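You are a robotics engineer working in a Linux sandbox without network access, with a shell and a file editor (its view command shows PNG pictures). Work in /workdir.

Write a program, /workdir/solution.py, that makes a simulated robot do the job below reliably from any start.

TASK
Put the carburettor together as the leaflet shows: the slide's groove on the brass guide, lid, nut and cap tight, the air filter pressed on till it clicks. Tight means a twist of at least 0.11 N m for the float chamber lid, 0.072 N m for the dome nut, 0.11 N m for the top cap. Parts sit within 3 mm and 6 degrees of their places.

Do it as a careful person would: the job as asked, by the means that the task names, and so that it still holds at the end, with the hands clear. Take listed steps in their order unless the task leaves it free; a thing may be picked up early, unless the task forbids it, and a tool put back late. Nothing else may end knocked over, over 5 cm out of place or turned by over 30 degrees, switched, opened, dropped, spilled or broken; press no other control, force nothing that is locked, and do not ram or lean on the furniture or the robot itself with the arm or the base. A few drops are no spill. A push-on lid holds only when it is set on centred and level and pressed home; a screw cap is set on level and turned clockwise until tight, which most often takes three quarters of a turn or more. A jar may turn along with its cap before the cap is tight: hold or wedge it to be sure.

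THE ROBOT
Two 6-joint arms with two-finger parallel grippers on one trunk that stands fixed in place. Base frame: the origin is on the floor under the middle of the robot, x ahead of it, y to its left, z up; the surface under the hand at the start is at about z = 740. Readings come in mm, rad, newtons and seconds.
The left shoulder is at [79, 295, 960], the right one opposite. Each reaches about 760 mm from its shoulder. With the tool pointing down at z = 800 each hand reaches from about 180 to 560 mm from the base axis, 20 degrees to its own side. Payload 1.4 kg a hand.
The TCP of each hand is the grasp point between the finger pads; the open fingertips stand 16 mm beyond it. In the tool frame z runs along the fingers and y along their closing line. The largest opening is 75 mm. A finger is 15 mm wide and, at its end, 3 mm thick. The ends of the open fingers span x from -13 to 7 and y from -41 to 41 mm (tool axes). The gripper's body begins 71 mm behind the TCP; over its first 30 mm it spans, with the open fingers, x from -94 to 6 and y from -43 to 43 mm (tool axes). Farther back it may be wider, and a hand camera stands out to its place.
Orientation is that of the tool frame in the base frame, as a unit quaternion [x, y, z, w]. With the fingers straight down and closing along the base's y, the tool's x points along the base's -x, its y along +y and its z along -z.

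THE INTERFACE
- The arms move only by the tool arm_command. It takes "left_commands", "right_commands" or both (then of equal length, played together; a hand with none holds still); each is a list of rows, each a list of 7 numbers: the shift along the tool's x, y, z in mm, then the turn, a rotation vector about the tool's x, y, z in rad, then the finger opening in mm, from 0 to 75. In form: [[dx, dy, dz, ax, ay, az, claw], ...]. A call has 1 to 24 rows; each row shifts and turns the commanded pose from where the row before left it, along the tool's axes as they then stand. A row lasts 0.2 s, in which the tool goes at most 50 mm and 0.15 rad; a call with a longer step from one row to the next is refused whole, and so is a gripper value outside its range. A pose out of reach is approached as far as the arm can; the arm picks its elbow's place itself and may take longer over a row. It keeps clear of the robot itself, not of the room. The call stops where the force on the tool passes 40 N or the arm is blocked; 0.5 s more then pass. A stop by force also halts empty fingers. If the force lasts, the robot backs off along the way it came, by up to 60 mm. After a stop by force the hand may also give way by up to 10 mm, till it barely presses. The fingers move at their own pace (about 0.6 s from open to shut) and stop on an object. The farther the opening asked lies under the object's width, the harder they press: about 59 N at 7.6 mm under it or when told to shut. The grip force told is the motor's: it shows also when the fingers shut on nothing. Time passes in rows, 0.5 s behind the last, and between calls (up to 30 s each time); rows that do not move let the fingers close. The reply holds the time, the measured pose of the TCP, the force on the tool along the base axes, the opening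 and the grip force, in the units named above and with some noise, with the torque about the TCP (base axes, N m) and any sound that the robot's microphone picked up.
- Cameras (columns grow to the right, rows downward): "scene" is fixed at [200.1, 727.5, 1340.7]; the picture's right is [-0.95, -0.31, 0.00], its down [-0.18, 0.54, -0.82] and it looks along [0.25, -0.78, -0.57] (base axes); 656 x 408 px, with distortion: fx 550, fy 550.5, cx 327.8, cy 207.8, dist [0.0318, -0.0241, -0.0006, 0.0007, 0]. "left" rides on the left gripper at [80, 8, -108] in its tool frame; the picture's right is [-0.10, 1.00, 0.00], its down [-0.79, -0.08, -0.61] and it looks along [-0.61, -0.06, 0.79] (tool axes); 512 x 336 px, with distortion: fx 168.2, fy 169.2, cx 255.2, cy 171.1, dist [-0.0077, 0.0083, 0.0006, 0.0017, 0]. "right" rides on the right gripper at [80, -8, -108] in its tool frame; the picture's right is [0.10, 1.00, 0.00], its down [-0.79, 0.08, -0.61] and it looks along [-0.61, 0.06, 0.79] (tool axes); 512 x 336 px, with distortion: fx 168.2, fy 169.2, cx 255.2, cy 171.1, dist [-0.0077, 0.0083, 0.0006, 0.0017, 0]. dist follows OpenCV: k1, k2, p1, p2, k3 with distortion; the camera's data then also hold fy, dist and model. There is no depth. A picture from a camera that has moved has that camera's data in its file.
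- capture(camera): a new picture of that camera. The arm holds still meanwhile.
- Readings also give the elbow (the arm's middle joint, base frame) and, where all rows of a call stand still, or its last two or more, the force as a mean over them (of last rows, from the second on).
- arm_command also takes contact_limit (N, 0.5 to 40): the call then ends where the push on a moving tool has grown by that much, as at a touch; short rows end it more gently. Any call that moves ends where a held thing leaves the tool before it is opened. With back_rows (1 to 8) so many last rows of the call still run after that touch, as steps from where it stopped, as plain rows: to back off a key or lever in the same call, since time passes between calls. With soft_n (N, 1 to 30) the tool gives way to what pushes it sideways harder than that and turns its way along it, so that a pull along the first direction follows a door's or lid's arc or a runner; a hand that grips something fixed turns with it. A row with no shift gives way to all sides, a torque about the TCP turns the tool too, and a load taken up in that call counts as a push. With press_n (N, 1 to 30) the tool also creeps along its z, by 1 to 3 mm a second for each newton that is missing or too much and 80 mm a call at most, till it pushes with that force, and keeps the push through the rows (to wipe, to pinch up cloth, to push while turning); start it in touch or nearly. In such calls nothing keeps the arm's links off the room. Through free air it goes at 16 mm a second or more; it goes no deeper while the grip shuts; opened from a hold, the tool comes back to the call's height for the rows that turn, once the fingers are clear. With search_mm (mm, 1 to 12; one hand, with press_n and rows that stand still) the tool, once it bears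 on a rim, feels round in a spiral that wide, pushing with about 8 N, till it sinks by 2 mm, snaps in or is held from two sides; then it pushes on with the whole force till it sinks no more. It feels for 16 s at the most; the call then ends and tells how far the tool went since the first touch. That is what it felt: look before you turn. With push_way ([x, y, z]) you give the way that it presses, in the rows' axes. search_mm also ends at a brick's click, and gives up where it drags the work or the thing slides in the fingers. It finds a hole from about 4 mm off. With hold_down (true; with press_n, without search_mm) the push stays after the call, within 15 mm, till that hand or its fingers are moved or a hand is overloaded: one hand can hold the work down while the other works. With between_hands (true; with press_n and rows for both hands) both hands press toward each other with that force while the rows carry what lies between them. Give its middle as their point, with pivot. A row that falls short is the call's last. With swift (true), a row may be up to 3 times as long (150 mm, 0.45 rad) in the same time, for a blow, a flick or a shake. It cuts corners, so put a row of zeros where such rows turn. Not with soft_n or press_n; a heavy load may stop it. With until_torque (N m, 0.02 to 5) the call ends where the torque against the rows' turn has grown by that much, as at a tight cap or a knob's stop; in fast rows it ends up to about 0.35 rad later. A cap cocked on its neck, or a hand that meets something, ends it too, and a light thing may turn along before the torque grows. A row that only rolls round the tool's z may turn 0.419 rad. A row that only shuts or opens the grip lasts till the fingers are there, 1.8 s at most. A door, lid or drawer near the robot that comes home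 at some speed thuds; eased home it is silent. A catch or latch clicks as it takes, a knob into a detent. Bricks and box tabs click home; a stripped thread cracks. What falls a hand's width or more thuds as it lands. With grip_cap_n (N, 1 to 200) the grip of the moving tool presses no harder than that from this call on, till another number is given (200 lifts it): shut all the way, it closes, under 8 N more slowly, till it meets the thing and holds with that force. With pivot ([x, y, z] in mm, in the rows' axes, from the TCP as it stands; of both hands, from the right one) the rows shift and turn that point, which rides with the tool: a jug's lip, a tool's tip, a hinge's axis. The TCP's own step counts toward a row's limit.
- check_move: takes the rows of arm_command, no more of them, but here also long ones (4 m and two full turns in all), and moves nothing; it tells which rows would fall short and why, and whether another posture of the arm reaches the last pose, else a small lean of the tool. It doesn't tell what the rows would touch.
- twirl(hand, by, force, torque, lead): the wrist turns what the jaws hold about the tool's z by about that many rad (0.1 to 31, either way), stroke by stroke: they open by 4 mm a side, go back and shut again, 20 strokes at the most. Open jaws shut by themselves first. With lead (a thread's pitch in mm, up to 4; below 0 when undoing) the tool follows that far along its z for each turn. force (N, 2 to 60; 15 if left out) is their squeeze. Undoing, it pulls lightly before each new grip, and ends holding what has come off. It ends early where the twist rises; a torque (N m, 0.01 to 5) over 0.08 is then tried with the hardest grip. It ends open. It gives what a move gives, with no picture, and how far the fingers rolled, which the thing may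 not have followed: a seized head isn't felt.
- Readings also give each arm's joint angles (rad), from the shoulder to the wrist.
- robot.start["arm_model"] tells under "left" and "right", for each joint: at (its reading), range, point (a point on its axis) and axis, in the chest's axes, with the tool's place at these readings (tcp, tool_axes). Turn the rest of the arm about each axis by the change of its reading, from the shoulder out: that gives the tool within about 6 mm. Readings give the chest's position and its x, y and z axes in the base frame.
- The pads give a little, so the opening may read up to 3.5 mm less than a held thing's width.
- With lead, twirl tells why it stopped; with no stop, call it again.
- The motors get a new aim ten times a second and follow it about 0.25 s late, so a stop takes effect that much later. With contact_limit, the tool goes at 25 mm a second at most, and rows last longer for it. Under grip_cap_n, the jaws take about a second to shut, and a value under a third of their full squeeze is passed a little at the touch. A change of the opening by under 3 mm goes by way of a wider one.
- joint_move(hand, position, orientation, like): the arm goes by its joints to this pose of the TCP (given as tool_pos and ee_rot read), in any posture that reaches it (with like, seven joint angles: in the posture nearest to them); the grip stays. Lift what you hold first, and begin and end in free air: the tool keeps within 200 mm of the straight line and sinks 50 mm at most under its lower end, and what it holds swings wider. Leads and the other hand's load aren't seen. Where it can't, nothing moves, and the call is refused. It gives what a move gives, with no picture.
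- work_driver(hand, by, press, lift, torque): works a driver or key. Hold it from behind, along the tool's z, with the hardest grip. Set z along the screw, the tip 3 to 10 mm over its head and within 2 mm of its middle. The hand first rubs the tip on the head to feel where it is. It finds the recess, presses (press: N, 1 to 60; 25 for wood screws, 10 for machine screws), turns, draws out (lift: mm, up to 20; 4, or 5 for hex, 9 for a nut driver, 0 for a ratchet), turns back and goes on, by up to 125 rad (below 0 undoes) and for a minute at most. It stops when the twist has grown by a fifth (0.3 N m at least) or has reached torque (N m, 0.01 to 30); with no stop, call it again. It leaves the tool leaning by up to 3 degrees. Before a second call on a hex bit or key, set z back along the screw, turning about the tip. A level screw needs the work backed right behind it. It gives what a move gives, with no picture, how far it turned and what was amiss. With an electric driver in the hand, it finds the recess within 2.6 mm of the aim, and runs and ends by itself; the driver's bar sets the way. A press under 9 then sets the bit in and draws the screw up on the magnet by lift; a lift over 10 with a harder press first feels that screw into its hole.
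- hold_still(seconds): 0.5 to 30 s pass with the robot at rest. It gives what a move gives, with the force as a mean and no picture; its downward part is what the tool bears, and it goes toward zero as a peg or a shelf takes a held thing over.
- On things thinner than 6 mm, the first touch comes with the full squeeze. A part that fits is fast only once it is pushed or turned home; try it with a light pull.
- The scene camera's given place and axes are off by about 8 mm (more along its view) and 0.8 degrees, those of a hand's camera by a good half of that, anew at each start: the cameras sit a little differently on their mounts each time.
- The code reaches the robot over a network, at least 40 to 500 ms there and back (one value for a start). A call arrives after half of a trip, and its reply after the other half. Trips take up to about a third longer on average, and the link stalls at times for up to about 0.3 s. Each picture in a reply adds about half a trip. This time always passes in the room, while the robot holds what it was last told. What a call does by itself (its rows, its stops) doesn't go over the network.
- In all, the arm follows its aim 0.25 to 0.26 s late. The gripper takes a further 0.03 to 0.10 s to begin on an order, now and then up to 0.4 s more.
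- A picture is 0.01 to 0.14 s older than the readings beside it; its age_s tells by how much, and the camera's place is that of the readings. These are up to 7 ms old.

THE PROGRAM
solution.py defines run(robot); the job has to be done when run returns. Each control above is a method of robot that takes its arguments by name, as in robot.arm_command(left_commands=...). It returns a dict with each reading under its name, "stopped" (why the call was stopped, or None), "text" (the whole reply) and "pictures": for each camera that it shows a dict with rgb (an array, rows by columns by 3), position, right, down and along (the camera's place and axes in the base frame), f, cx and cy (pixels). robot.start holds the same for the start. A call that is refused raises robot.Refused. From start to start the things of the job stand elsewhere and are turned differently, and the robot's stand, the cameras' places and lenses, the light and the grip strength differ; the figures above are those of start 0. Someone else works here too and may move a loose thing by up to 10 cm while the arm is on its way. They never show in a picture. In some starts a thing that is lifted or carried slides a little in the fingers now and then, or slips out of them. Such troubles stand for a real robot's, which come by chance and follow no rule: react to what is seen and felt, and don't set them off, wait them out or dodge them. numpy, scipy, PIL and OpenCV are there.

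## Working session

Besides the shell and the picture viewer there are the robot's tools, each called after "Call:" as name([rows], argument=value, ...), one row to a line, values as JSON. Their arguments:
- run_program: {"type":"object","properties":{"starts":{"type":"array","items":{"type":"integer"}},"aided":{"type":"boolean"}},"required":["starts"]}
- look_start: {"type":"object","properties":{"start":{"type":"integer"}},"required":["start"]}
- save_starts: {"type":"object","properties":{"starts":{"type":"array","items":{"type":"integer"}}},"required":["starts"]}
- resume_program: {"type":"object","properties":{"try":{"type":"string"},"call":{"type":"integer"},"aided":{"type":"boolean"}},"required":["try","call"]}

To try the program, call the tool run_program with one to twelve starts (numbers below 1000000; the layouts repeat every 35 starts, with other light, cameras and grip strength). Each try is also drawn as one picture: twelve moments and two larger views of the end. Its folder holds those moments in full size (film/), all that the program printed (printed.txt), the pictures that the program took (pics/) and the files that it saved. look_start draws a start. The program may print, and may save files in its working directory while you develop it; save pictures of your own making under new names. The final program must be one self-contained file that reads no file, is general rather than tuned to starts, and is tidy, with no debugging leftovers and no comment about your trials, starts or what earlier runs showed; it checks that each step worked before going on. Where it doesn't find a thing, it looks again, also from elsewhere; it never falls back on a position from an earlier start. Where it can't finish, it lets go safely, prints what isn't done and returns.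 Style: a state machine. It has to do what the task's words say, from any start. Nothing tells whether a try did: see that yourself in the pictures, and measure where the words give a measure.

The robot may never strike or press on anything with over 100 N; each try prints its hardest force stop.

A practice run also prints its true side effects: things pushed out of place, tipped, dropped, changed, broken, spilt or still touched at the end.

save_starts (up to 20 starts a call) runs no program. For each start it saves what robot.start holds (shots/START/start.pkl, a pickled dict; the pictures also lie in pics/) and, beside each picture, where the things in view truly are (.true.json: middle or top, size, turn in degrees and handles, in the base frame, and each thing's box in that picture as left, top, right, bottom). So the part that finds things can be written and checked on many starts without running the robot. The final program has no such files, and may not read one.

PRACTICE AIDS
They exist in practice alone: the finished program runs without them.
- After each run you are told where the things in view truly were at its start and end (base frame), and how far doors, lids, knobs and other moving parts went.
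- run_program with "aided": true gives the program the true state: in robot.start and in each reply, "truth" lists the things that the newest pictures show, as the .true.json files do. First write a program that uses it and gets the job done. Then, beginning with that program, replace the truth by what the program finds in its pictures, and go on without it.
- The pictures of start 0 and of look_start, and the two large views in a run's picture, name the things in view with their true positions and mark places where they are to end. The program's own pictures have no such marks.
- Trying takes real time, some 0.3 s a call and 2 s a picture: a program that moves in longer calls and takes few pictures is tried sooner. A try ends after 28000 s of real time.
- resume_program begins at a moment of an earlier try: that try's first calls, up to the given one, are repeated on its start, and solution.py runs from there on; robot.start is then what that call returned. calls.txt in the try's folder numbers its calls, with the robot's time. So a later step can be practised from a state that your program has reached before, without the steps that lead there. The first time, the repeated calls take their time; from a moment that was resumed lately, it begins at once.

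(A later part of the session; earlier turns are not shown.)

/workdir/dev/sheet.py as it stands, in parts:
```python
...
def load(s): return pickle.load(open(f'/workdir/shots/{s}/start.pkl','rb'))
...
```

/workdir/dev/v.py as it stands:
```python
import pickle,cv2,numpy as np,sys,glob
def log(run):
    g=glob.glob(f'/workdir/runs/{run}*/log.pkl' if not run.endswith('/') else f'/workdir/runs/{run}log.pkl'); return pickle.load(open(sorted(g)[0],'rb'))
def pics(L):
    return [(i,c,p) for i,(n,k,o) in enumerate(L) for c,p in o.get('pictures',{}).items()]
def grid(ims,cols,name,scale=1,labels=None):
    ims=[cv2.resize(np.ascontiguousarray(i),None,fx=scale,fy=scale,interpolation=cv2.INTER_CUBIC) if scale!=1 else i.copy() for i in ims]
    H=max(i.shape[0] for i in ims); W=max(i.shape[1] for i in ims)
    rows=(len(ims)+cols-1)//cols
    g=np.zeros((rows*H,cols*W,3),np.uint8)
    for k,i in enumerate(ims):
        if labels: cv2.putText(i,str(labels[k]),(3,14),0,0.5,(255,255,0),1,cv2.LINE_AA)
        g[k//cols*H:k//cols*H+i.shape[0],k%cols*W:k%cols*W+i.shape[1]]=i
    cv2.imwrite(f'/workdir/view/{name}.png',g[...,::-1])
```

```bash
cd /workdir/dev; cat src/60_plan.py; cat devlog.py; cat off.py
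```

```text
# ---------------------------------------------------------------- planning

PAD = np.array([0, 0, 10.0])                 # where the pads bear, in the tool frame
YAWS = np.arange(24) * 15 * DEG
LEANS = np.array([0, 20, -20, 35, 50]) * DEG     # leaning reaches farther; the filter is held at the last
LEAN_COSTS = np.array([0, 0.4, 0.7, 0.9, 1.6])
SPOUT_COSTS = np.tile([0, 0.5] + [np.inf] * 9 + [0.5], 2)     # by yaw: the fingers keep off the union's spout
SPARE = 24.0                                 # how much wider than a part the fingers come down
STROKE_SPARE = 14.0                          # how much wider they go back between two strokes
OWN_SIDE = 215.0                             # how far a hand may cross the middle: the other arm is parked there
PUSH_GAP = 20.0                              # between the filter's seat and the place from which it is aimed

# The body's footprint as discs (x, y, radius), and the hand that holds it by the engine end of its tube.
FOOTPRINT = np.array([(0, 0, 25), (CHAMBER, 0, 22), (0, 22, 18), (0, -22, 18)])
BRACE = Pose([0, 23.7, 28], tool_axes(-90 * DEG, 40 * DEG)) @ Pose(-PAD)
BRACE_OPENING, BRACE_RUN = 42.0, 55.0


def grasps(height, lean):
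    """Poses of the tool for each of YAWS, in the frame of a part that is gripped at a height."""
    R = tool_axes(YAWS, lean)
    return Pose(UP * max(height, 2 + 6 * np.cos(lean) + 7 * abs(np.sin(lean))) - R @ PAD, R)


PUSH_GRASP = grasps(FILTER.grip, LEANS[-1])[0]


@dataclass
class Station:
    """A pose of a tool, and the height over it from which the arm may swing away."""
    arm: Arm
    pose: Pose
    hover: float


@dataclass
class Stroke:
    """Where a hand starts to turn a part, in the frame of that part's seat, and how far it can go."""
    arm: Arm
    grasp: Pose
    span: float
    hover: float


@dataclass
class Errand:
    """A part, where it is gripped, and the place on the mat that it goes to (None: onto the body)."""
    part: Part
    grasp: Station
    spot: Pose = None


class Planner:
    """Chooses arms, grasps and spots for one part. Costs are tables by arm, lean and yaw.

    without: a thing that is thought away; reserved: points over which the mat is to stay free."""

    def __init__(self, bench, part, without=None, reserved=np.zeros((0, 3))):
        self.bench, self.part, self.reserved = bench, part, reserved
        self.relief, self.bare = bench.relief(part, without), Relief(bench.ground, [])
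        self.width, self.grip = bench.handle(part)
        self.grasps = [grasps(self.grip, lean) for lean in LEANS]
        self.yaw_costs = SPOUT_COSTS if part is UNION else 0

    def space(self, *but):
        """How far each cell of the mat lies from its edge and from the things on it."""
        free = (self.bench.relief(*but).widened[Relief.TIGHT] < TABLE + 1) & self.bench.mat
        free[Plan.cells(self.reserved)] = False
        return Plan.inside(free)

    def rate(self, arm, tools, opening, carried=None, least_hover=None):
        """The cost of each pose of the tool and the hover that it needs; carried is the load's skin there."""
        costs, hovers = arm.effort(tools), np.zeros(len(tools.p))
        live = np.flatnonzero(np.isfinite(costs))
        points = tools[live](hand_skin(opening))
        tight, fair, wide = (self.relief.gap(points, margin) < 0 for margin in Relief.MARGINS)
        astray = (points[..., 1] * np.sign(arm.base[1])).min(1) < -OWN_SIDE
        off_stand = arm.stand_gap(arm.postures(tools[live]), opening) - self.bench.stand_margin
        costs[live] += np.where(tight | astray | (off_stand < 0), np.inf,
                                0.8 * fair + 0.3 * wide + 0.1 * np.maximum(20 - off_stand, 0))
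        if least_hover is not None:
            hovers[live] = np.maximum(self.relief.hover(points), max(least_hover, self.relief.hover(carried)))
            costs = costs + arm.effort(tools.raised(hovers)) / 2
        return costs, hovers

    def standings(self, arm, place, holds):
        """Rates holding the part at a place on the bench."""
        skin = place(self.bench.shape(self.part).skin)
        return self.rate(arm, place @ holds, min(self.width + SPARE, 75), skin, 45)

    def spans(self, arm, body, holds):
        """The cost of starting a clockwise stroke at each yaw, and the stroke's greatest length."""
        costs = self.rate(arm, body @ self.part.seat @ holds, self.width + STROKE_SPARE)[0]
        stretch = np.cumsum([np.roll(costs, back) for back in range(9)], 0)
        steps = np.maximum(np.isfinite(stretch).sum(0) - 1, 0)
        mean = stretch[steps, np.arange(len(costs))] / (steps + 1)
        return np.where(steps >= 3, mean + 0.15 * (8 - steps), np.inf), steps * YAWS[1]

    def fittings(self, arm, body, holds):
        """Rates holding the part as deep in the body as the hand takes it."""
        part = self.part
        foot = body @ part.at_height(part.mouth - part.depth)
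        costs, hovers = self.rate(arm, foot @ holds, self.width + STROKE_SPARE, foot(part.shape.skin), part.depth + 25)
        return costs + (self.spans(arm, body, holds)[0] if part.thread else 0), hovers

    def table(self, rating, *arguments):
        """Costs and hovers of a rating for both arms and all grasps."""
        rated = np.array([[rating(arm, *arguments, holds) for holds in self.grasps] for arm in self.bench.arms])
        return rated[:, :, 0] + LEAN_COSTS[:, None] + self.yaw_costs, rated[:, :, 1]

    def fit_costs(self, body):
        if self.part is FILTER:
            costs = np.full((2, len(LEANS), len(YAWS)), np.inf)
            costs[:, -1] = [[self.push_cost(arm, body)] for arm in self.bench.arms]
            return costs
        costs = self.table(self.fittings, body)[0]
        costs[:, 1 if self.part.thread else 2:] = np.inf
        return costs

    # -- where the body has to stand

    def push_efforts(self, arm, bodies):
        other, waiting = self.bench.other(arm), bodies @ FILTER.seat @ PUSH_GRASP.raised(PUSH_GAP)
        return (arm.effort(bodies @ FILTER.seat @ PUSH_GRASP) + arm.effort(waiting.raised(40))
                + other.effort(bodies @ BRACE) + other.effort(bodies @ BRACE @ Pose([0, 0, -BRACE_RUN])))

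    def push_cost(self, arm, body):
        """The cost of pushing the filter on with one arm while the other holds the body."""
        other, effort = self.bench.other(arm), self.push_efforts(arm, body)
        if np.isinf(effort):
            return np.inf
        pushing, bracing = body @ FILTER.seat @ PUSH_GRASP, body @ BRACE
        gap = gap_between(arm, arm.postures(pushing), other, other.postures(bracing))
        points = np.vstack([pushing(hand_skin(75)), bracing(hand_skin(BRACE_OPENING))])
        off_stand = min(hand.stand_gap(hand.postures(pose[None]), 75)[0] for hand, pose in
                        ((arm, pushing @ Pose([0, 0, -50])), (other, bracing @ Pose([0, 0, -BRACE_RUN]))))
        clear = self.bare.gap(points, Relief.WIDE) > 0 and off_stand > self.bench.stand_margin + 10
        return effort + 0.02 * max(60 - gap, 0) if clear and gap > 20 else np.inf

    def work_efforts(self, step, bodies):
        """How awkward this step and the next ones are with the body at each of the places."""
        if step is FILTER:
            return np.min([self.push_efforts(arm, bodies) for arm in self.bench.arms], 0)
        efforts = []
        for arm in self.bench.arms:
            outward = np.arctan2(*(bodies.p - arm.base).T[1::-1])
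            tools = [Pose(bodies([[x, 0, 150]])[:, 0], tool_axes(outward)) for x in (0, CHAMBER)]
            if step in (FLOAT, LID):
                tools += [bodies @ LID.seat @ grasps(LID.grip + 40, 0)[yaw] for yaw in (9, 15)]
            efforts.append(sum(arm.effort(tool) for tool in tools))
        return np.min(efforts, 0) + 0.2 * np.minimum(np.max(efforts, 0), 5)

    def room_for(self, step, bodies, space):
        """How far the body stays from other things, also when it turns along at the end of the next thread."""
        screwed = [part for part in STEPS[STEPS.index(step):] if part.thread][:1]
        discs = [FOOTPRINT * [1, 1, 0]]
        for part in screwed:
            discs += [part.seat.p + (discs[0] - part.seat.p) @ about_z(angle * DEG) for angle in (25, 50)]
        return (space[Plan.cells(bodies(np.vstack(discs)))] - np.tile(FOOTPRINT[:, 2], len(discs))).min(-1)

    def workable(self):
        """Whether the part can be fitted with the body where it stands."""
        body = self.bench.places[BODY]
        if self.part is FILTER:
            return self.fit_costs(body).min() < 4
        roomy = not self.part.thread or self.room_for(self.part, body, self.space(BODY, self.part)) > 0
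        return roomy and self.fit_costs(body)[:, 0].min() < 3.5

    # -- errands

    def picks(self):
        place = self.bench.places[self.part]
        costs, hovers = self.table(self.standings, place)
        own = Relief(self.bench.ground, [(self.bench.shape(self.part), place)])
        for lean, holds in enumerate(self.grasps):
            costs[:, lean, own.gap((place @ holds)(hand_skin(self.width + 20)), Relief.TIGHT) < 0] = np.inf
        return costs, hovers

    def chained(self, costs, then):
        """The cost of each grasp with what follows it; a round part may be turned at will in between."""
        return costs + (then if self.part.keyed else then.min(2, keepdims=True))

    def station(self, place, costs, hovers):
        """The cheapest grasp of the part at a place."""
        arm, lean, yaw = best = np.unravel_index(costs.argmin(), costs.shape)
        return Station(self.bench.arms[arm], place @ self.grasps[lean][yaw], hovers[best])

    def errand(self, costs, hovers, spot=None):
        return Errand(self.part, self.station(self.bench.places[self.part], costs, hovers), spot)

    def free_spots(self):
        """Places on the mat with room for the part, the handiest first."""
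        spots = np.array([(x, y, TABLE) for x in range(240, 560, 20) for y in range(-200, 201, 20)], float)
        spots = spots[self.space(self.part)[Plan.cells(spots)] > self.bench.shape(self.part).radius + 14]
        return [Pose(spot) for spot in sorted(spots, key=lambda spot: np.hypot(spot[0] - 370, 0.7 * spot[1]))]

    def part_errand(self, aside=False):
        """Takes the part to the body, or first to a spot from which that can be done, or only aside."""
        picks, hovers = self.picks()
        fits = np.zeros(picks.shape) if aside else self.fit_costs(self.bench.places[BODY])
        direct = self.chained(picks, fits) + (np.inf if aside else 0)
        options = [(direct.min() - 3, direct, None)] if np.isfinite(direct.min()) else []
        for spot in self.free_spots() if direct.min() > 4 and np.isfinite(picks.min()) else []:
            there, best = self.table(self.standings, spot)[0], (np.inf, None, None)
            for steps, yaw in enumerate(YAWS if self.part.keyed else [0.0]):
                turned = np.roll(there, -steps, 2)
                first = self.chained(picks, turned)
                total = first.min() + self.chained(turned, fits).min()
                best = min(best, (total, first, spot @ Pose(R=about_z(yaw))), key=lambda option: option[0])
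            options += [best] if np.isfinite(best[0]) else []
            if len(options) >= 10:
                break
        if not options:
            return None
        _, costs, spot = min(options, key=lambda option: option[0])
        return self.errand(costs, hovers, spot)

    def body_errand(self, step):
        """Takes the body to where a step can be done, or at least nearer to the middle."""
        picks, hovers = self.picks()
        picks[:, -1] = np.inf
        centres = np.array([(x, y, TABLE) for x in range(290, 500, 10) for y in range(-180, 181, 10)], float)
        bodies = turned_places(centres, YAWS)
        room = self.room_for(step, bodies, self.space(BODY))
        bodies, room = bodies[room > 5], room[room > 5]
        carry = np.min([picks[i, lean, yaw] + arm.effort(bodies @ self.grasps[lean][yaw].raised(45))
                        for i, arm in enumerate(self.bench.arms) for lean, yaw in np.argwhere(np.isfinite(picks[i]))]
                       + [np.full(len(room), np.inf)], 0)
        off_middle = np.hypot(bodies.p[:, 0] - 390, bodies.p[:, 1]) / 100
        efforts = self.work_efforts(step, bodies)
        ranks = np.minimum(efforts, 20 + 5 * off_middle) + 0.3 * off_middle + carry / 3 + 2 / room
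        for index in np.argsort(ranks)[:np.isfinite(ranks).sum()]:
            body = bodies[index]
            if step is FILTER and efforts[index] < 20 and min(self.push_cost(arm, body) for arm in self.bench.arms) > 3.5:
                continue
            costs = self.chained(picks, self.table(self.standings, body)[0])
            if np.isfinite(costs.min()):
                return self.errand(costs, hovers, body)
        return None

    def clearing_errand(self):
        """Takes away a thing that keeps the hands from the part."""
        places = self.bench.places
        for other in sorted(places, key=lambda other: length(places[other].p - places[self.part].p))[1:]:
            costs, hovers = Planner(self.bench, self.part, without=other).picks()
            if np.isfinite(costs.min()):
                hand = self.station(places[self.part], costs, hovers).pose(hand_skin(75))
                planner = Planner(self.bench, other, reserved=hand[hand[:, 2] < TABLE + 110])
                errand = planner.body_errand(self.part) if other is BODY else planner.part_errand(aside=True)
                if errand:
                    return errand
        return None

    def next_errand(self):
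        """The errand that brings the part nearer to its seat."""
        if self.workable():
            errand = self.part_errand() or self.clearing_errand()
        else:
            errand = Planner(self.bench, BODY).body_errand(self.part)
        if not errand:
            raise Trouble(f"no arm can bring the {self.part.name} and the body together")
        return errand

    def stroke(self, arm=None):
        """The best way to turn the part on its thread, or the way from where an arm's hand is."""
        body = self.bench.places[BODY]
        costs, hovers = self.table(self.fittings, body)
        index, yaw = np.unravel_index(costs[:, 0].argmin(), costs[:, 0].shape)
        if arm:
            index = self.bench.arms.index(arm)
            yaw = round((arm.pose.yaw + np.pi - body.yaw) / YAWS[1]) % len(YAWS)
        arm = self.bench.arms[index]
        span = self.spans(arm, body, self.grasps[0])[1][yaw]
        return Stroke(arm, self.grasps[0][yaw], max(span, 2 * YAWS[1]), hovers[index, 0, yaw])

    def regrasp(self):
        """The station for gripping the part where it sits on the body."""
        place = self.bench.places[BODY] @ self.bench.fitted[self.part]
        costs, hovers = self.table(self.standings, place)
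        costs[:, 2:] = np.inf
        return self.station(place, costs, hovers) if np.isfinite(costs.min()) else None

    # -- with the part in a hand

    def delivery(self, load, spot=None, any_turn=False):
        """The station that puts a held part on a spot or into the body, or None."""
        holds = turned_by(load.hold.inverse(), YAWS, np.zeros(3))
        if spot is None:
            place = self.bench.places[BODY] @ self.part.at_height(self.part.mouth - self.part.depth)
            costs, hovers = self.fittings(load.arm, self.bench.places[BODY], holds.raised(3))
        else:
            place = spot
            costs, hovers = self.standings(load.arm, spot, holds.raised(6))
        best = 0 if self.part.keyed and not any_turn else costs.argmin()
        return Station(load.arm, place @ holds[best], hovers[best]) if np.isfinite(costs[best]) else None


# ================================================================ development only
import pickle, time as _time, traceback, os, glob, json, sys
np.set_printoptions(precision=1, suppress=True, linewidth=200)
DEBUG = None; MOST_TROUBLES = 4
class _D: robot=None; snaps=0; out=open('log.txt','w',buffering=1); views=open('views.pkl','wb'); calls=open('calls.pkl','wb'); arms=[]; state=''; step=''; truth={}; marks=[]
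class Logged:
    def __init__(s,robot): s._r=robot; s.start=robot.start; s.Refused=robot.Refused; s.t0=_time.time(); s.n=0; s.pics=0; s.time=0; s.last=robot.start; s.see(robot.start)
    def see(s,o):
        if o.get('truth') is not None: _D.truth={t['name'].split()[-1]:t for t in o['truth']}
    def __getattr__(s,n):
        if n.startswith('__'): raise AttributeError(n)
        def f(**k):
            s.n+=1
            o=getattr(s._r,n)(**k); s.time=o.get('time',s.time); s.pics+=n=='capture'; s.see(o)
            if n=='capture': s.last=o
            pickle.dump((s.n,n,_D.state,{a:b for a,b in o.items() if a.startswith(('left_','right_','time'))},{a.side:(a.aim,a.bias,a.friction) for a in _D.arms}),_D.calls); _D.calls.flush()
            x={a:b for a,b in o.items() if not a.startswith(('left_','right_','chest','left joints','right joints')) and a not in('text','time','pictures','truth','taken','stops so far') and b}
            if x: note('   [%s]'%n,x)
            return o
        return f
def note(*a): print('%4d %5.0f'%(_D.robot.n,_D.robot.time),*a,file=_D.out)
def truly(part):
    t=_D.truth.get(part.name)
    return '' if not t else 'TRUE(%s %d,%d z%d y%d t%d)'%(part.name[:3],*t['centre'][:2],t['foot_top_z'][0]-740,t['yaw'],t['tilt'])
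def versus(part,pose):
    t=_D.truth.get(part.name)
    if not t: return ''
    mid=pose({'body':[-21,4,38],'union':[-7,0,5.4]}.get(part.name,[0,0,part.shape.height/2]))
    d=mid-t['centre']
    return 'vs(%.1f %.1f %.1f%s%s)'%(*d,' y%.0f'%(wrap(pose.yaw-t['yaw']*DEG)/DEG) if part.keyed else '',' TILT%d'%t['tilt'] if t['tilt']>1 else '')
def _flat(P): return (P.p,P.R)
def keep(B,v):
    a=v.arm
    pickle.dump(dict(n=v.n,side=a.side,pose=_flat(v.pose),q=v.q,opening=v.opening,mount=_flat(a.mount),cast=a.cast,state=_D.state,step=_D.step,
        places={p.name:_flat(P) for p,P in B.places.items()},fitted={p.name:_flat(P) for p,P in B.fitted.items()},
        load=B.load and (B.load.part.name,B.load.arm.side,_flat(B.load.hold)),truth=v.truth),_D.views); _D.views.flush()
_capture=Bench.capture
def _cap(self,arm):
    v=_capture(self,arm); v.n=_D.robot.n; v.truth=_D.truth; return v
Bench.capture=_cap
def snap(*a): pass
class _P(pickle.Pickler):
    def persistent_id(s,o):
        if isinstance(o,Logged): return 'robot'
        if isinstance(o,Part): return 'c:'+o.name.upper()
        if isinstance(o,type) and globals().get(o.__name__) is o and o.__module__==__name__: return 'c:'+o.__name__
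class _U(pickle.Unpickler):
    def persistent_load(s,i): return _D.robot if i=='robot' else globals()[i[2:]]
def entered(job,state):
    _D.arms=job.bench.arms; _D.state=state.name; _D.step=job.step.name if job.done!=STEPS else ''
    note(state.name,_D.step)
    if state is State.CHOOSE and job.tries==0: _D.marks.append('%s@%d'%(_D.step[:3],_D.robot.n))
    if state is State.RECOVER or state is State.CHOOSE and (job.tries==0 or job.step is FILTER if job.done!=STEPS else False):
        job.bench.link.readings=dict(job.bench.link.readings,pictures={})
        _P(open('ck%04d.pkl'%_D.robot.n,'wb')).dump((_D.robot.n,state.name,job))
def run(robot):
    _D.robot=robot=Logged(robot)
    try:
        if RESUME:
            robot.n,name,job=_U(open(RESUME,'rb')).load(); job.run(State[name])
        else: Job(robot).run()
    except Exception: traceback.print_exc(file=sys.stdout,limit=-3); traceback.print_exc(file=_D.out)
    finally: print(*_D.marks,'calls',robot.n,'pics',robot.pics,'real %.0f s'%(_time.time()-robot.t0),'cpu %.0f'%_time.process_time())
import sys,glob,pickle,json,time; sys.path.insert(0,'/workdir/dev')
from v import grid,log,pics
for f in sorted(glob.glob('/workdir/dev/src/*.py')): exec(compile(open(f).read(),f,'exec'))
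np.set_printoptions(precision=2, suppress=True, linewidth=170)
SURV=[0,1,9,13,16,17,19,20,21,23,31,33]
def truth(s):
    T={}
    for f in glob.glob(f'/workdir/shots/{s%35}/pics/*.true.json'):
        for t in json.load(open(f))['things']: T[t['name'].split()[-1]]=t
    return T
class FakeRobot:
    def __init__(s,L): s.start=L[0][2]
def load_views(L,sides=('left','right')):
    link=Link(FakeRobot(L)); arms={s:Arm(link,s) for s in sides}; cast={s:grey_of_gripper(L[0][2]['pictures'][s]) for s in arms}; V=[]
    for i,(n,k,o) in enumerate(L):
        if 'left_tool_pos' in o: link.readings=o
        if 'aim' in o: arms[[x[:-9] for x in k if x.endswith('_commands')][0]].aim=o['aim']
        if n=='capture' and k['camera'] in arms:
            a=arms[k['camera']]; v=View(o['pictures'][a.side],a); v.i=i; V.append(v)
    return list(arms.values()),V
def show(v): return np.clip(255*(v.rgb/255)**.75,0,255).astype(np.uint8)
def upright(v,X,half=30,px=8):
    X=np.array(X,float); a=X-v.pose.p; d=length(a); a/=d; r=unit(np.cross(a,UP)); dn=np.cross(a,r)
    u,w=np.meshgrid(np.arange(-half*px,half*px)/px,np.arange(-half*px,half*px)/px)
    uv=v.project(X+u[...,None]*r+w[...,None]*dn).astype(np.float32)
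    im=cv2.remap(show(v),uv,None,cv2.INTER_CUBIC)
    def pr(P):
        Y=np.array(P)-v.pose.p; return np.stack([Y@r,Y@dn],-1)/(Y@a)[...,None]*d*px+half*px
    return im,pr
def draw(im,pts,col=(0,255,255),r=12):
    for p in np.reshape(pts,(-1,2)):
        if np.isfinite(p).all() and np.abs(p).max()<1e4: cv2.circle(im,tuple(int(v) for v in np.round(p*16)),r,col,-1,cv2.LINE_AA,4)
def tpose(n,t): return standing(*t['centre'][:2],t['yaw']*DEG)@Pose({'body':[21,-4,0],'union':[7,0,0]}.get(n,[0,0,0]))
def near(V,X,n):
    ok=[v for v in V if v.shows(np.array([X],float))[0]]
    return sorted(ok,key=lambda v:length(v.pose.p-X))[:n]
def overlay(v,things,X,half=30,px=6):
    im,pr=upright(v,X,half,px)
    for shape,pose in things: draw(im,pr(pose(seen_edges(v,shape,pose)[0])))
    return im
def survey(s):
    arms,V=load_views(log('007_start%d/'%s)); A,poses=pickle.load(open('/workdir/dev/cal%d.pkl'%s,'rb'))
    for a,(e,m) in zip(arms,A): a.errors=e; a.seen_mount=Pose(*m)
    V=[v for v in V if v.i in poses]
    for v in V: v.pose=Pose(*poses[v.i])
    return arms,V
def true_places(s): return {n:Pose(*p) for n,p in pickle.load(open('/workdir/dev/places%d.pkl'%s,'rb')).items()}
def note(*a): pass
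DEBUG=None
def bench_for(s,arms=None,V=None):
    if arms is None: arms,V=survey(s)
    B=Bench.__new__(Bench); B.link=arms[0].link; B.arms=arms; B.map=None; B.load=None; B.fitted={}; B.assembly=BODY.shape; B.stand_margin=20
    B.mat,B.ground=map_ground(V); PL=true_places(s); B.places={p:PL[p.name] for p in BY_LOOKS}; return B

def records(run):
    f=open('/workdir/runs/%s/views.pkl'%run,'rb'); R=[]
    while True:
        try: R.append(pickle.load(f))
        except EOFError: return R
PART={p.name:p for p in BY_LOOKS}
class FakeArm:
    def __init__(s,r): s.side=r['side']; s.q=r['q']; s.opening=r['opening']; s.mount=Pose(*r['mount']); s.cast=r['cast']; s.pose=Pose(*r['pose'])@s.mount.inverse()
import functools,os
@functools.lru_cache(None)
def picmap(run):
    d='/workdir/runs/%s/'%run; ns=sorted(r['n'] for r in records(run))
    fs=sorted((f[:-4] for f in os.listdir(d+'pics') if f.endswith('.png') and not f.startswith('000') and 'scene' not in f),key=lambda f:int(f.split('_')[0]))
    calls=[int(l.split()[0]) for l in open(d+'calls.txt') if l.split()[-1]=='capture']
    if len(calls)==len(fs): return dict(zip(calls,[d+'pics/'+f for f in fs]))
    return dict(zip(ns[::-1],[d+'pics/'+f for f in fs[::-1]]))
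def view_of(run,r):
    f=picmap(run)[r['n']]; pic=json.load(open(f+'.json')); pic['rgb']=cv2.imread(f+'.png')[...,::-1]
    v=View(pic,FakeArm(r)); v.n=r['n']; return v
def bench_of(r,v=None):
    B=Bench.__new__(Bench); B.places={PART[n]:Pose(*p) for n,p in r['places'].items()}; B.fitted={PART[n]:Pose(*p) for n,p in r['fitted'].items()}
    B.assembly=B.assembled(); B.groove=np.zeros(180); B.mat=np.ones(Plan.SHAPE,bool); B.ground=np.full(Plan.SHAPE,TABLE,np.float32); B.load=Load(PART[r['load'][0]],v.arm,Pose(*r['load'][2])) if r['load'] and v and r['load'][1]==r['side'] else None
    return B
def snap(*a): pass
def versus(*a): return ''
def moves(run):
    last={}
    for r in records(run):
        for n,t in r['truth'].items():
            if n not in PART: continue
            c=np.array(t['centre'][:2]+[t['foot_top_z'][0]])
            if n in last and n not in r['fitted'] and not(r['load'] and r['load'][0]==n) and last[n][3]!=n and (length(c-last[n][0])>4 or abs(t['tilt']-last[n][2])>5) and not (n=='body' and r['state']=='SCREW'):
                print('  ',run,n,'calls',last[n][1],r['n'],r['state'],r['step'],last[n][0],'->',c,'tilt',t['tilt'])
            last[n]=(c,r['n'],t['tilt'],r['load'] and r['load'][0])
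class _Dummy:
    Refused=KeyError
class _U(pickle.Unpickler):
    def persistent_load(s,i): return _Dummy() if i=='robot' else globals()[i[2:]]
def ck(run,n=None):
    fs=sorted(glob.glob('/workdir/runs/%s/ck*.pkl'%run)); f=fs[-1] if n is None else min(fs,key=lambda f:abs(int(f[-8:-4])-n))
    return _U(open(f,'rb')).load()[2]
```

```bash
cd /workdir/dev; sed -n 95,211p src/30_shape.py
```

```text
def edge_totals(views, shape, pose, others, screens=()):
    """How well the shape lies on the views' edges at each of other poses near the given one."""
    totals = np.zeros(len(others.p))
    for view in views:
        points, _, normals = seen_edges(view, shape, pose, screens)
        if len(points) > 10:
            totals += edge_score(view, view.project(others(points)), normals).sum(1)
    return totals


def best_of(views, shape, pose, others, screens=()):
    totals = edge_totals(views, shape, pose, others, screens)
    return others[totals.argmax()] if totals.any() else pose


def shifted_by(pose, shifts):
    return Pose(pose.p + shifts, np.tile(pose.R, (len(shifts), 1, 1)))


def turned_by(pose, angles, centre=None):
    """The pose turned by each angle about an upright axis through its own place, or through centre."""
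    centre, R = pose.p if centre is None else centre, about_z(angles)
    return Pose(centre + R @ (pose.p - centre), R @ pose.R)


def level_shifts(reach, cell):
    ticks = np.arange(-reach, reach + cell / 2, cell)
    return np.array([[x, y, 0] for x in ticks for y in ticks if x * x + y * y <= 1.1 * reach * reach])


def edge_misses(view, pixels, normals, reach):
    """How far along its normal each point's nearest clear edge lies, and how much it counts."""
    ticks = np.arange(-reach - 0.5, reach + 0.51, 0.25)
    across, along = edge_strength(view, pixels[:, None] + normals[:, None] * ticks[:, None], normals[:, None])
    middle = across[:, 1:-1]
    peak = (middle >= across[:, :-2]) & (middle > across[:, 2:]) & (middle > 1.3 * along[:, 1:-1])
    worth = peak * np.tanh(middle / 0.12) * np.exp(-0.5 * (ticks[1:-1] / reach) ** 2)
    row, at = np.arange(len(pixels)), worth.argmax(1) + 1
    before, top, after = across[row, at - 1], across[row, at], across[row, at + 1]
    fine = np.clip((after - before) / (2 * (2 * top - before - after) + 1e-9), -0.5, 0.5)
    return ticks[at] + 0.25 * fine, (worth.max(1) > 0) * np.tanh(top / 0.1)


LEVEL = (20, 20, 0, 0, 0, 0)              # a round thing that stands on a known height
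LEVEL_TURNED = (20, 20, 0, 0, 0, 200)     # one whose turn shows as well


def refine(views, shape, pose, spread, expected=None, axes=np.eye(3), screens=(), reaches=(2.5, 1.5, 1.5, 1, 1)):
    """Moves a shape onto the edges in the views.

    spread tells how far it may stray from expected along and about axes (turns times LEVER).
    Returns the pose and the share of its edge points that lie on edges."""
    expected = expected or pose
    freedom = np.kron(np.eye(2), axes) * np.array(spread, float)
    share = 0.0
    for reach in reaches:
        rows, misses, worths = [], [], []
        for view in views:
            points, pixels, normals = seen_edges(view, shape, pose, screens)
            if len(points) > 5:
                miss, worth = edge_misses(view, pixels, normals, reach)
                world = pose(points)
                slope = np.stack([((view.project(world + 0.1 * way) - pixels) * normals).sum(1) / 0.1
                                  for way in np.eye(3)], 1)
                rows.append(np.c_[slope, np.cross(world - pose.p, slope) / LEVER] @ freedom)
                misses.append(miss)
                worths.append(worth)
        if not rows:
            return pose, 0.0
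        A, miss, worth = np.vstack(rows), np.concatenate(misses), np.concatenate(worths)
        strayed, step = np.linalg.pinv(freedom) @ expected.step_to(pose), np.zeros(6)
        for _ in range(3):
            left = miss - A @ step
            weight = (worth / (1 + (left / (0.35 * reach)) ** 2) / 0.6 ** 2)[:, None]
            step = np.linalg.solve(A.T @ (weight * A) + np.eye(6), (weight * A).T @ miss - strayed)
        pose = pose.stepped(freedom @ step)
        share = float((worth * (np.abs(left) < 0.6)).sum() / max(len(left), 40))
    return pose, share


# The edges of a finger that its camera sees against the bench, and how far a camera may be off its mount.
FINGER_EDGES = [((7, 2.5, 14), (7, 4.5, 3), 7), ((7.3, 2.6, -1), (6.7, 20.6, -44), 24),
                ((-12, -0.2, 5.8), (-50, 2.5, -35.7), 20)]
MOUNT_SPREAD = np.array([4, 4, 5, 1, 1, 1])


def finger_edges(view, mount):
    """Points on the fingers' edges in the tool frame, their pixels and their normals."""
    lines = [(np.linspace(*edge) + [0, view.opening / 2, 0]) * [1, side, 1]
             for edge in FINGER_EDGES for side in (-1, 1)]
    along = np.vstack([unit(np.gradient(view.project(line, mount), axis=0)) for line in lines])
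    points = np.vstack(lines)
    return points, view.project(points, mount), np.c_[-along[:, 1], along[:, 0]]


def fit_mount(views, given):
    """Where the camera truly sits on its hand, from the fingers in its pictures."""
    shifts = np.mgrid[-10:11, -9:10, -14:15].reshape(3, -1).T.astype(float)
    score = -0.02 * (shifts ** 2).sum(1)
    for view in views[:4]:
        points, _, normals = finger_edges(view, given)
        score += edge_score(view, view.project(points - shifts[:, None], given), normals).sum(1)
    mount = given.shifted(shifts[score.argmax()])
    for reach in (2, 2, 1.5, 1, 1):
        rows, misses = [np.diag(1 / MOUNT_SPREAD)], [-given.step_to(mount) / MOUNT_SPREAD]
        for view in views:
            points, pixels, normals = finger_edges(view, mount)
            miss, worth = edge_misses(view, pixels, normals, reach)
            weight = np.sqrt(worth / (1 + (miss / (0.3 * reach)) ** 2) / len(views)) / 0.5
            slope = [((view.project(points, mount.stepped(0.01 * way)) - pixels) * normals).sum(1) / 0.01
                     for way in np.eye(6)]
            rows.append((slope * weight).T)
            misses.append(miss * weight)
        mount = mount.stepped(np.linalg.lstsq(np.vstack(rows), np.concatenate(misses), rcond=None)[0])
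    return mount
```

```bash
cd /workdir/runs; for s in 0 5 27 2 3; do echo == $s; grep -n -E "press|touch|heard|stopped|TROUBLE" 036_start$s/log.txt | tail -12 | cut -c1-260; done
```

```text
== 0
509: 800  1542    touch [0.7 1.2 2.2]
510: 801  1544    press 5 [-0.3  0.9  2. ] [] [4.5, 3.2, -1.9]
511: 802  1546    [arm_command] {'heard': 'snap'}
512: 802  1546    press 10 [-1.5  1.2  0.4] ['snap'] [6.5, 7.6, -1.4]
513: 803  1548    [arm_command] {'stopped': 'stopped in row 5 (right hand): the arm was blocked; the commanded pose is now the measured one', 'stopped in row 5 (right hand)': 'the arm was blocked; the commanded pose is now the measured one'}
514: 805  1549 TROUBLE PUSH_ON the arm stopped: stopped in row 5 (right hand): the arm was blocked; the commanded pose is now the measured one
== 5
518: 810  1535    touch [2.3 1.7 5.1]
519: 811  1536    [arm_command] {'heard': 'snap'}
520: 811  1536    press 5 [1.1 2.3 1.9] ['snap'] [2.7, 2.7, -2.0]
521: 812  1538    press 10 [0.5 2.6 0.5] ['snap'] [4.4, 6.7, -1.2]
== 27
554: 962  1959 TROUBLE CHOOSE the filter makes no headway
675:1237  2545 TROUBLE CHOOSE the filter makes no headway
813:1574  3261 TROUBLE CHOOSE the filter makes no headway
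850:1656  3408    touch [-0.5  1.9  6.6]
851:1657  3410    press 5 [-0.6  1.9  6.5] [] [-1.5, -5.6, -0.1]
852:1658  3412    [arm_command] {'heard': 'snap'}
853:1658  3412    press 10 [-2.1  0.6  2.3] ['snap'] [4.2, -7.3, -1.3]
854:1659  3414    [arm_command] {'stopped': 'stopped in row 5 (left hand): the arm was blocked; the commanded pose is now the measured one', 'stopped in row 5 (left hand)': 'the arm was blocked; the commanded pose is now the measured one'}
855:1661  3415 TROUBLE PUSH_ON the arm stopped: stopped in row 5 (left hand): the arm was blocked; the commanded pose is now the measured one
858:1666  3430    [arm_command] {'heard': 'pop'}
== 2
346: 567  1094 TROUBLE REGRIP a pose is out of reach
612:1013  1968    touch [ 0.1 -1.1  6.9]
613:1014  1970    press 5 [-1.1 -0.9  6.8] [] [7.1, -3.3, -1.9]
614:1015  1971    [arm_command] {'heard': 'snap'}
615:1015  1971    press 10 [-3.5 -1.9  1.5] ['snap'] [4.3, -6.8, -1.0]
616:1016  1973    [arm_command] {'stopped': 'stopped in row 5 (left hand): the arm was blocked; the commanded pose is now the measured one', 'stopped in row 5 (left hand)': 'the arm was blocked; the commanded pose is now the measured one'}
617:1018  1975 TROUBLE PUSH_ON the arm stopped: stopped in row 5 (left hand): the arm was blocked; the commanded pose is now the measured one
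622:1034  2022    [arm_command] {'stopped': 'stopped in row 11 (right hand): the arm was blocked; the commanded pose is now the measured one', 'stopped in row 11 (right hand)': 'the arm was blocked; the commanded pose is now the measured one'}
623:1036  2024 TROUBLE SET_DOWN the arm stopped: stopped in row 11 (right hand): the arm was blocked; the commanded pose is now the measured one
628:1044  2038    [arm_command] {'stopped': 'stopped in row 8 (right hand): the arm was blocked; the commanded pose is now the measured one', 'stopped in row 8 (right hand)': 'the arm was blocked; the commanded pose is now the measured one'}
629:1046  2039 TROUBLE SET_DOWN the arm stopped: stopped in row 8 (right hand): the arm was blocked; the commanded pose is now the measured one
== 3
83: 165   432    [arm_command] {'stopped': 'stopped in row 1 (left hand): the held thing left the tool; the commanded pose is now the measured one', 'stopped in row 1 (left hand)': 'the held thing left the tool; the commanded pose is now the measured one'}
84: 167   434 TROUBLE SET_DOWN the arm stopped: stopped in row 1 (left hand): the held thing left the tool; the commanded pose is now the measured one
586: 930  2116    touch [1.4 0.9 8.8]
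587: 931  2118    press 5 [1.8 0.7 8.6] [] [2.1, -4.2, -1.0]
588: 932  2120    press 10 [0.9 0.3 7.5] [] [3.8, -7.5, 0.3]
589: 933  2121    press 15 [0.4 0.2 6.1] [] [9.0, -12.0, -0.3]
590: 934  2124    [arm_command] {'stopped': 'stopped in row 5 (left hand): the arm was blocked; the commanded pose is now the measured one', 'stopped in row 5 (left hand)': 'the arm was blocked; the commanded pose is now the measured one'}
591: 936  2126 TROUBLE PUSH_ON the arm stopped: stopped in row 5 (left hand): the arm was blocked; the commanded pose is now the measured one
642:1026  2338    touch [ 1.9 -0.3  5.6]
643:1027  2339    [arm_command] {'heard': 'snap'}
644:1027  2339    press 5 [ 2.  -0.5  0.9] ['snap'] [-4.8, -3.7, -0.7]
645:1028  2341    press 10 [ 1.3 -0.9 -0.3] ['snap'] [3.4, -6.7, -0.5]
```

```bash
cd /workdir/dev; cat > t28.py <<'E'
from off import *
run,a,b=sys.argv[1],int(sys.argv[2]),int(sys.argv[3])
f=open('/workdir/runs/%s/calls.pkl'%run,'rb')
J=[0,1,3,4,5,6]
while True:
    try: n,name,state,o,arms=pickle.load(f)
    except EOFError: break
    if a<=n<=b and 'left_tool_pos' in o:
        print(n,name,state,'t %.1f'%o['time'])
        for s in ('left','right'):
            q=np.array(o[s+'_joint angles'])[J]
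            print('   ',s[0],o[s+'_tool_pos'],'F',o[s+'_ft_force'],'op',o[s+'_opening'],'lag',np.round((arms[s][0]-q)*1000))
E
python t28.py 036_start0 798 806; sed -n 800,806p /workdir/runs/036_start0/calls.txt
```

```text
798 arm_command PUSH_ON t 1539.5
    l [394.0, 172.6, 782.0] F [4.1, -0.9, -3.5] op 47.1 lag [-16. -40.  -2.   4.  30.   9.]
    r [347.0, 107.4, 785.2] F [-1.5, -2.5, 0.8] op 27.4 lag [-1. -1. -4.  3. -2. -2.]
800 arm_command PUSH_ON t 1542.4
    l [387.4, 161.1, 781.6] F [6.1, 3.3, -4.6] op 47.1 lag [  7. -38.   4.   5. -18.   1.]
    r [347.1, 107.4, 785.2] F [-1.5, -2.3, 0.2] op 27.4 lag [-1. -1. -4.  3. -2. -2.]
801 arm_command PUSH_ON t 1543.9
    l [386.7, 160.8, 781.9] F [4.5, 3.2, -1.9] op 47.1 lag [ 10.  -8.   2.  48. -32.  -9.]
    r [347.9, 108.4, 786.2] F [-3.4, -4.5, -0.1] op 27.4 lag [ -0. -10. -30. -95.  -8.  -2.]
802 arm_command PUSH_ON t 1545.5
    l [385.6, 159.6, 782.8] F [6.5, 7.6, -1.4] op 47.1 lag [ 31.  -2.  12.  84. -69.  -8.]
    r [348.7, 109.1, 787.2] F [-6.1, -8.0, -0.8] op 27.4 lag [   3.  -19.  -52. -196.  -17.   -2.]
803 arm_command PUSH_ON t 1547.7
    l [386.8, 160.6, 782.1] F [1.1, 1.0, -0.5] op 47.1 lag [  55.    3.   21.  128. -115.   -9.]
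    r [347.6, 107.6, 785.9] F [0.9, -0.5, 0.2] op 27.4 lag [   7.  -32.  -78. -308.  -22.   -4.]
804 joint_move PUSH_ON t 1548.4
    l [387.1, 161.1, 782.0] F [0.0, 0.5, 0.6] op 47.1 lag [ 1. -0. -0.  0. -2. -0.]
    r [347.6, 107.3, 785.7] F [-0.1, -0.7, 0.1] op 27.4 lag [   7.  -32.  -78. -308.  -22.   -4.]
805 joint_move PUSH_ON t 1549.2
    l [387.1, 161.1, 782.0] F [0.3, 0.2, 0.4] op 47.1 lag [ 1. -0. -0.  0. -2. -0.]
    r [347.4, 107.3, 785.6] F [-0.5, 0.6, -0.1] op 27.4 lag [ 0. -0.  0. -2. -0.  0.]
806 arm_command RECOVER t 1551.2
    l [392.7, 171.9, 786.3] F [-12.9, -8.5, 2.9] op 47.1 lag [-39.  22. -27.  -0.  40. -34.]
    r [351.2, 115.1, 791.1] F [-0.5, 2.3, -2.0] op 27.4 lag [ -2.  -0.   0.  40.  -0. -17.]
800 1542.4 s arm_command
801 1543.9 s arm_command
802 1545.5 s arm_command
803 1547.7 s arm_command
804 1548.4 s joint_move
805 1549.2 s joint_move
806 1551.2 s arm_command
```

```bash
cd /workdir/runs; for s in 0 5 12 27 2 3; do tail -1 036_start$s/printed.txt | cut -c1-200; stat -c '%y' 036_start$s/log.txt | cut -c12-19; done; sed -n 62,100p 036_start3/log.txt | cut -c1-200; grep -l "left the tool" 0*/log.txt
```

```text
flo@35 lid@65 uni@207 nut@236 sli@435 spr@478 cap@537 fil@670 calls 834 pics 180 real 1802 s cpu 98
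06:29:01
flo@34 lid@86 uni@227 nut@265 sli@454 spr@522 cap@560 fil@688 @819 calls 824 pics 181 real 1748 s cpu 99
06:27:55
flo@35 lid@71 uni@374 nut@409 sli@583 spr@634 cap@689 calls 718 pics 147 real 1435 s cpu 83
06:23:19
flo@35 lid@64 uni@213 nut@275 sli@465 spr@500 cap@541 fil@663 fil@966 fil@1241 fil@1277 fil@1578 calls 1670 pics 366 real 3465 s cpu 175
06:56:35
flo@35 lid@68 uni@305 nut@336 sli@681 spr@735 cap@830 fil@938 calls 1051 pics 214 real 2213 s cpu 112
06:35:32
flo@35 lid@70 uni@348 nut@383 sli@590 spr@637 cap@675 fil@779 @1035 calls 1040 pics 234 real 2378 s cpu 152
06:38:27
 152   399    search filter [ 276.3 -130. ] 0.60 0.49
 152   399    search union [400.3  22.6] 0.65 0.49
 152   399    search lid [362.1 154.8] 0.62 0.37
 152   399    search cap [319.6 -10.5] 0.51 0.35
 152   399    search nut [457.1  83.3] 0.41 0.24
 152   399    search slide [ 425.  -155.2] 0.46 0.30
 152   399    groove 164 conf 0.49
 152   399    groove 6 conf 1.44
 152   399    groove 0 conf 1.73
 152   399    groove 0 conf 1.68
 152   399    groove 0 conf 1.65
 152   399    search spring [463.1 183.1] 0.51 0.31
 152   399    12 views [('body', 'vs(2.1 2.2 0.0 y-0)'), ('filter', 'vs(3.3 2.0 0.0)'), ('union', 'vs(2.4 3.5 0.4 y2)'), ('lid', 'vs(1.1 3.8 0.0)'), ('cap', 'vs(1.6 2.5 0.5)'), ('nut', 'vs(2.1 3.3 0.1
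 152   399 CHOOSE lid
 152   399    errand lid left lean 0 None
 152   399 FETCH lid
 155   417    sight lid [-0. -0.  0.] 0.70 vs(1.1 3.8 0.0)
 157   420    sight lid [-0.  -0.1  0. ] 0.67 vs(1.1 3.7 0.0)
 160   426    grip miss [0.1 0.4 0.2] opening 40.3
 164   430    load lid [-3.9  0.1 -0. ] 0.17 vs(-3.7 20.9 31.2 TILT24) SLID
 164   430 SET_DOWN lid
 165   432    [arm_command] {'stopped': 'stopped in row 1 (left hand): the held thing left the tool; the commanded pose is now the measured one', 'stopped in row 1 (left hand)': 'the held thing left t
 167   434 TROUBLE SET_DOWN the arm stopped: stopped in row 1 (left hand): the held thing left the tool; the commanded pose is now the measured one
 167   434 RECOVER lid
 171   439 CHOOSE lid
 171   439 SURVEY lid
 207   545    search body [289.   60.8] 0.50 0.29
 207   545    search filter [ 276.1 -129.7] 0.63 0.55
 207   545    search union [400.4  22.5] 0.63 0.46
 207   545    search lid [367.8 125.6] 0.59 0.31
 207   545    search cap [319.6 -10.9] 0.56 0.41
 207   545    search nut [457.4  83.6] 0.41 0.25
 207   545    search slide [ 425.4 -155.3] 0.44 0.31
 207   545    groove 172 conf 0.82
 207   545    groove -2 conf 1.49
 207   545    groove -2 conf 1.91
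 207   545    groove 0 conf 2.35
 207   545    groove 2 conf 2.84
 207   545    groove -2 conf 2.95
034_start2/log.txt
034_start27/log.txt
034_start5/log.txt
036_start3/log.txt
```

```bash
cd /workdir/runs; grep -h "   load " 036_*/log.txt | awk '{print $4}' | sort | uniq -c; grep -H "SLID" 036_*/log.txt | cut -c1-150 | awk 'NR<=60'
```

```text
     24 body
     23 cap
    110 filter
     18 float
     21 lid
     34 nut
     21 slide
     28 spring
     21 union
036_start0/log.txt: 711  1377    load filter [2.  0.1 0. ] 0.44 vs(5.0 -1.4 -2.0 TILT89) SLID
036_start0/log.txt: 715  1392    load filter [-2.2 -0.1 -0. ] 0.49 vs(8.4 0.6 0.1) SLID
036_start0/log.txt: 743  1439    load filter [ 1.9 -0.   0. ] 0.37 vs(5.3 -0.9 -2.1 TILT89) SLID
036_start0/log.txt: 747  1453    load filter [-2.2 -0.2 -0. ] 0.54 vs(8.3 0.1 0.5) SLID
036_start2/log.txt: 357   672    load nut [-3.7 -0.1  0. ] 0.16 vs(12.5 4.1 3.1) SLID
036_start2/log.txt: 360   682    load nut [ 3.9 -0.1 -0. ] 0.13 vs(12.1 0.1 0.5) SLID
036_start2/log.txt: 384   722    load nut [-3.6 -0.  -0. ] 0.18 vs(12.3 3.5 2.9) SLID
036_start2/log.txt: 387   731    load nut [ 3.7 -0.1  0. ] 0.16 vs(12.3 -0.2 0.7) SLID
036_start2/log.txt: 413   776    load nut [-4.  0. -0.] 0.08 vs(12.4 4.0 2.5) SLID
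036_start2/log.txt: 416   785    load nut [ 4.2 -0.1  0. ] 0.10 vs(12.6 0.0 -0.4) SLID
036_start2/log.txt: 439   822    load nut [-3.9  0.   0. ] 0.13 vs(12.0 3.6 3.5) SLID
036_start2/log.txt: 442   831    load nut [ 3.8 -0.1 -0. ] 0.14 vs(12.4 0.0 0.8) SLID
036_start2/log.txt: 792  1528    load spring [6.5 0.2 0. ] 0.31 vs(3.1 0.4 -5.0 TILT22) SLID
036_start2/log.txt:1041  2030    load filter [-3.6  0.4 -0. ] 0.31 vs(11.3 -0.2 3.7 TILT11) SLID
036_start27/log.txt: 791  1585    load filter [ 1.9 -0.3  0. ] 0.50 vs(-9.9 4.9 -1.5 TILT90) SLID
036_start27/log.txt: 796  1604    load filter [-2.   0.2  0. ] 0.47 vs(-7.6 4.3 0.2) SLID
036_start27/log.txt: 858  1736    load filter [ 3.5 -0.1 -0. ] 0.30 vs(-10.7 5.7 1.7 TILT88) SLID
036_start27/log.txt: 863  1754    load filter [-3.2 -0.   0. ] 0.39 vs(-10.0 2.8 1.3) SLID
036_start27/log.txt: 888  1800    load filter [ 2.8 -0.1 -0. ] 0.43 vs(-10.3 5.6 -1.5 TILT89) SLID
036_start27/log.txt: 893  1818    load filter [-2.8  0.   0. ] 0.39 vs(-8.1 4.7 1.6) SLID
036_start27/log.txt: 917  1862    load filter [ 2.  -0.1  0. ] 0.53 vs(-9.3 3.4 -1.0 TILT89) SLID
036_start27/log.txt: 948  1928    load filter [ 2.4  0.  -0. ] 0.46 vs(-10.2 5.8 -0.9 TILT90) SLID
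036_start27/log.txt: 953  1946    load filter [-2.4  0.1  0. ] 0.35 vs(-8.5 4.7 0.4) SLID
036_start27/log.txt: 982  1996    load filter [1.9 0.  0. ] 0.42 vs(-10.3 5.6 -0.3 TILT90) SLID
036_start27/log.txt: 986  2013    load filter [-2.3  0.  -0. ] 0.45 vs(-7.8 4.1 0.9) SLID
036_start27/log.txt:1011  2060    load filter [ 2.7 -0.1  0. ] 0.39 vs(-10.3 5.6 -1.2 TILT90) SLID
036_start27/log.txt:1015  2077    load filter [-2.8  0.1 -0. ] 0.41 vs(-7.8 4.1 1.4) SLID
036_start27/log.txt:1041  2125    load filter [ 1.9  0.  -0. ] 0.57 vs(-10.6 5.9 -1.3 TILT89) SLID
036_start27/log.txt:1045  2142    load filter [-2.   0.1  0. ] 0.43 vs(-7.7 4.6 0.0) SLID
036_start27/log.txt:1071  2190    load filter [ 2.  0. -0.] 0.48 vs(-10.7 6.1 -1.5 TILT90) SLID
036_start27/log.txt:1075  2207    load filter [-2.2  0.1  0. ] 0.48 vs(-7.7 5.4 0.3 TILT2) SLID
036_start27/log.txt:1137  2337    load filter [ 2.3 -0.2 -0. ] 0.37 vs(-10.5 5.9 -1.5 TILT90) SLID
036_start27/log.txt:1140  2348    load filter [-2.3  0.3  0. ] 0.41 vs(-10.4 6.2 1.1) SLID
036_start27/log.txt:1164  2389    load filter [2.6 0.  0. ] 0.47 vs(-10.7 5.9 -0.9 TILT90) SLID
036_start27/log.txt:1167  2400    load filter [-2.5 -0.  -0. ] 0.41 vs(-10.4 5.9 0.9) SLID
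036_start27/log.txt:1224  2517    load filter [ 2. -0. -0.] 0.52 vs(-11.0 5.5 -1.3 TILT90) SLID
036_start27/log.txt:1228  2532    load filter [-2.  0. -0.] 0.50 vs(-7.9 5.8 -0.0 TILT2) SLID
036_start27/log.txt:1296  2707    load filter [ 1.9 -0.   0. ] 0.56 vs(-10.7 5.5 -1.6 TILT90) SLID
036_start27/log.txt:1300  2722    load filter [-1.8  0.  -0. ] 0.50 vs(-8.4 6.0 0.3) SLID
036_start27/log.txt:1324  2764    load filter [2.1 0.  0. ] 0.51 vs(-11.3 6.0 -1.2 TILT90) SLID
036_start27/log.txt:1328  2779    load filter [-2.1 -0.  -0. ] 0.37 vs(-8.0 6.0 0.8) SLID
036_start27/log.txt:1353  2823    load filter [ 1.9 -0.2 -0. ] 0.52 vs(-11.7 6.0 -1.5 TILT90) SLID
036_start27/log.txt:1357  2837    load filter [-1.8  0.3  0. ] 0.46 vs(-7.9 5.8 0.4) SLID
036_start27/log.txt:1382  2880    load filter [ 2.1 -0.1 -0. ] 0.41 vs(-11.2 6.0 -0.8 TILT90) SLID
036_start27/log.txt:1386  2895    load filter [-2.3  0.  -0. ] 0.38 vs(-8.6 5.5 0.3 TILT2) SLID
036_start27/log.txt:1410  2937    load filter [ 2.3 -0.1 -0. ] 0.37 vs(-10.9 6.1 -0.2 TILT90) SLID
036_start27/log.txt:1414  2951    load filter [-2.3  0.1  0. ] 0.39 vs(-9.0 5.1 0.4) SLID
036_start27/log.txt:1439  2994    load filter [ 2.2 -0.   0. ] 0.41 vs(-11.5 5.4 -0.3 TILT90) SLID
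036_start27/log.txt:1443  3009    load filter [-2.2  0.1  0. ] 0.44 vs(-9.1 5.5 0.8) SLID
036_start27/log.txt:1470  3056    load filter [ 1.9 -0.1  0. ] 0.57 vs(-11.1 5.4 -1.2 TILT90) SLID
036_start27/log.txt:1474  3070    load filter [-1.9  0.  -0. ] 0.50 vs(-8.8 5.9 0.4) SLID
036_start27/log.txt:1499  3113    load filter [-2.6 -0.1  0. ] 0.53 vs(-9.4 4.0 -1.9 TILT90) SLID
036_start27/log.txt:1531  3176    load filter [ 1.8  0.  -0. ] 0.43 vs(-10.6 5.5 -1.6 TILT90) SLID
036_start27/log.txt:1535  3189    load filter [-1.9  0.1 -0. ] 0.37 vs(-8.0 5.8 0.5) SLID
036_start27/log.txt:1561  3234    load filter [ 2.   0.1 -0. ] 0.37 vs(-10.6 5.8 -1.1 TILT90) SLID
036_start27/log.txt:1565  3248    load filter [-1.9 -0.1 -0. ] 0.45 vs(-8.0 6.7 0.6 TILT2) SLID
036_start27/log.txt:1595  3295    load filter [ 1.9  0.  -0. ] 0.56 vs(-11.1 5.7 -1.4 TILT90) SLID
036_start27/log.txt:1599  3309    load filter [-1.9  0.1  0. ] 0.51 vs(-8.1 7.0 0.2) SLID
036_start3/log.txt: 164   430    load lid [-3.9  0.1 -0. ] 0.17 vs(-3.7 20.9 31.2 TILT24) SLID
036_start3/log.txt: 402   950    load nut [4.  0.1 0. ] 0.07 vs(-0.2 3.8 -1.7) SLID
```

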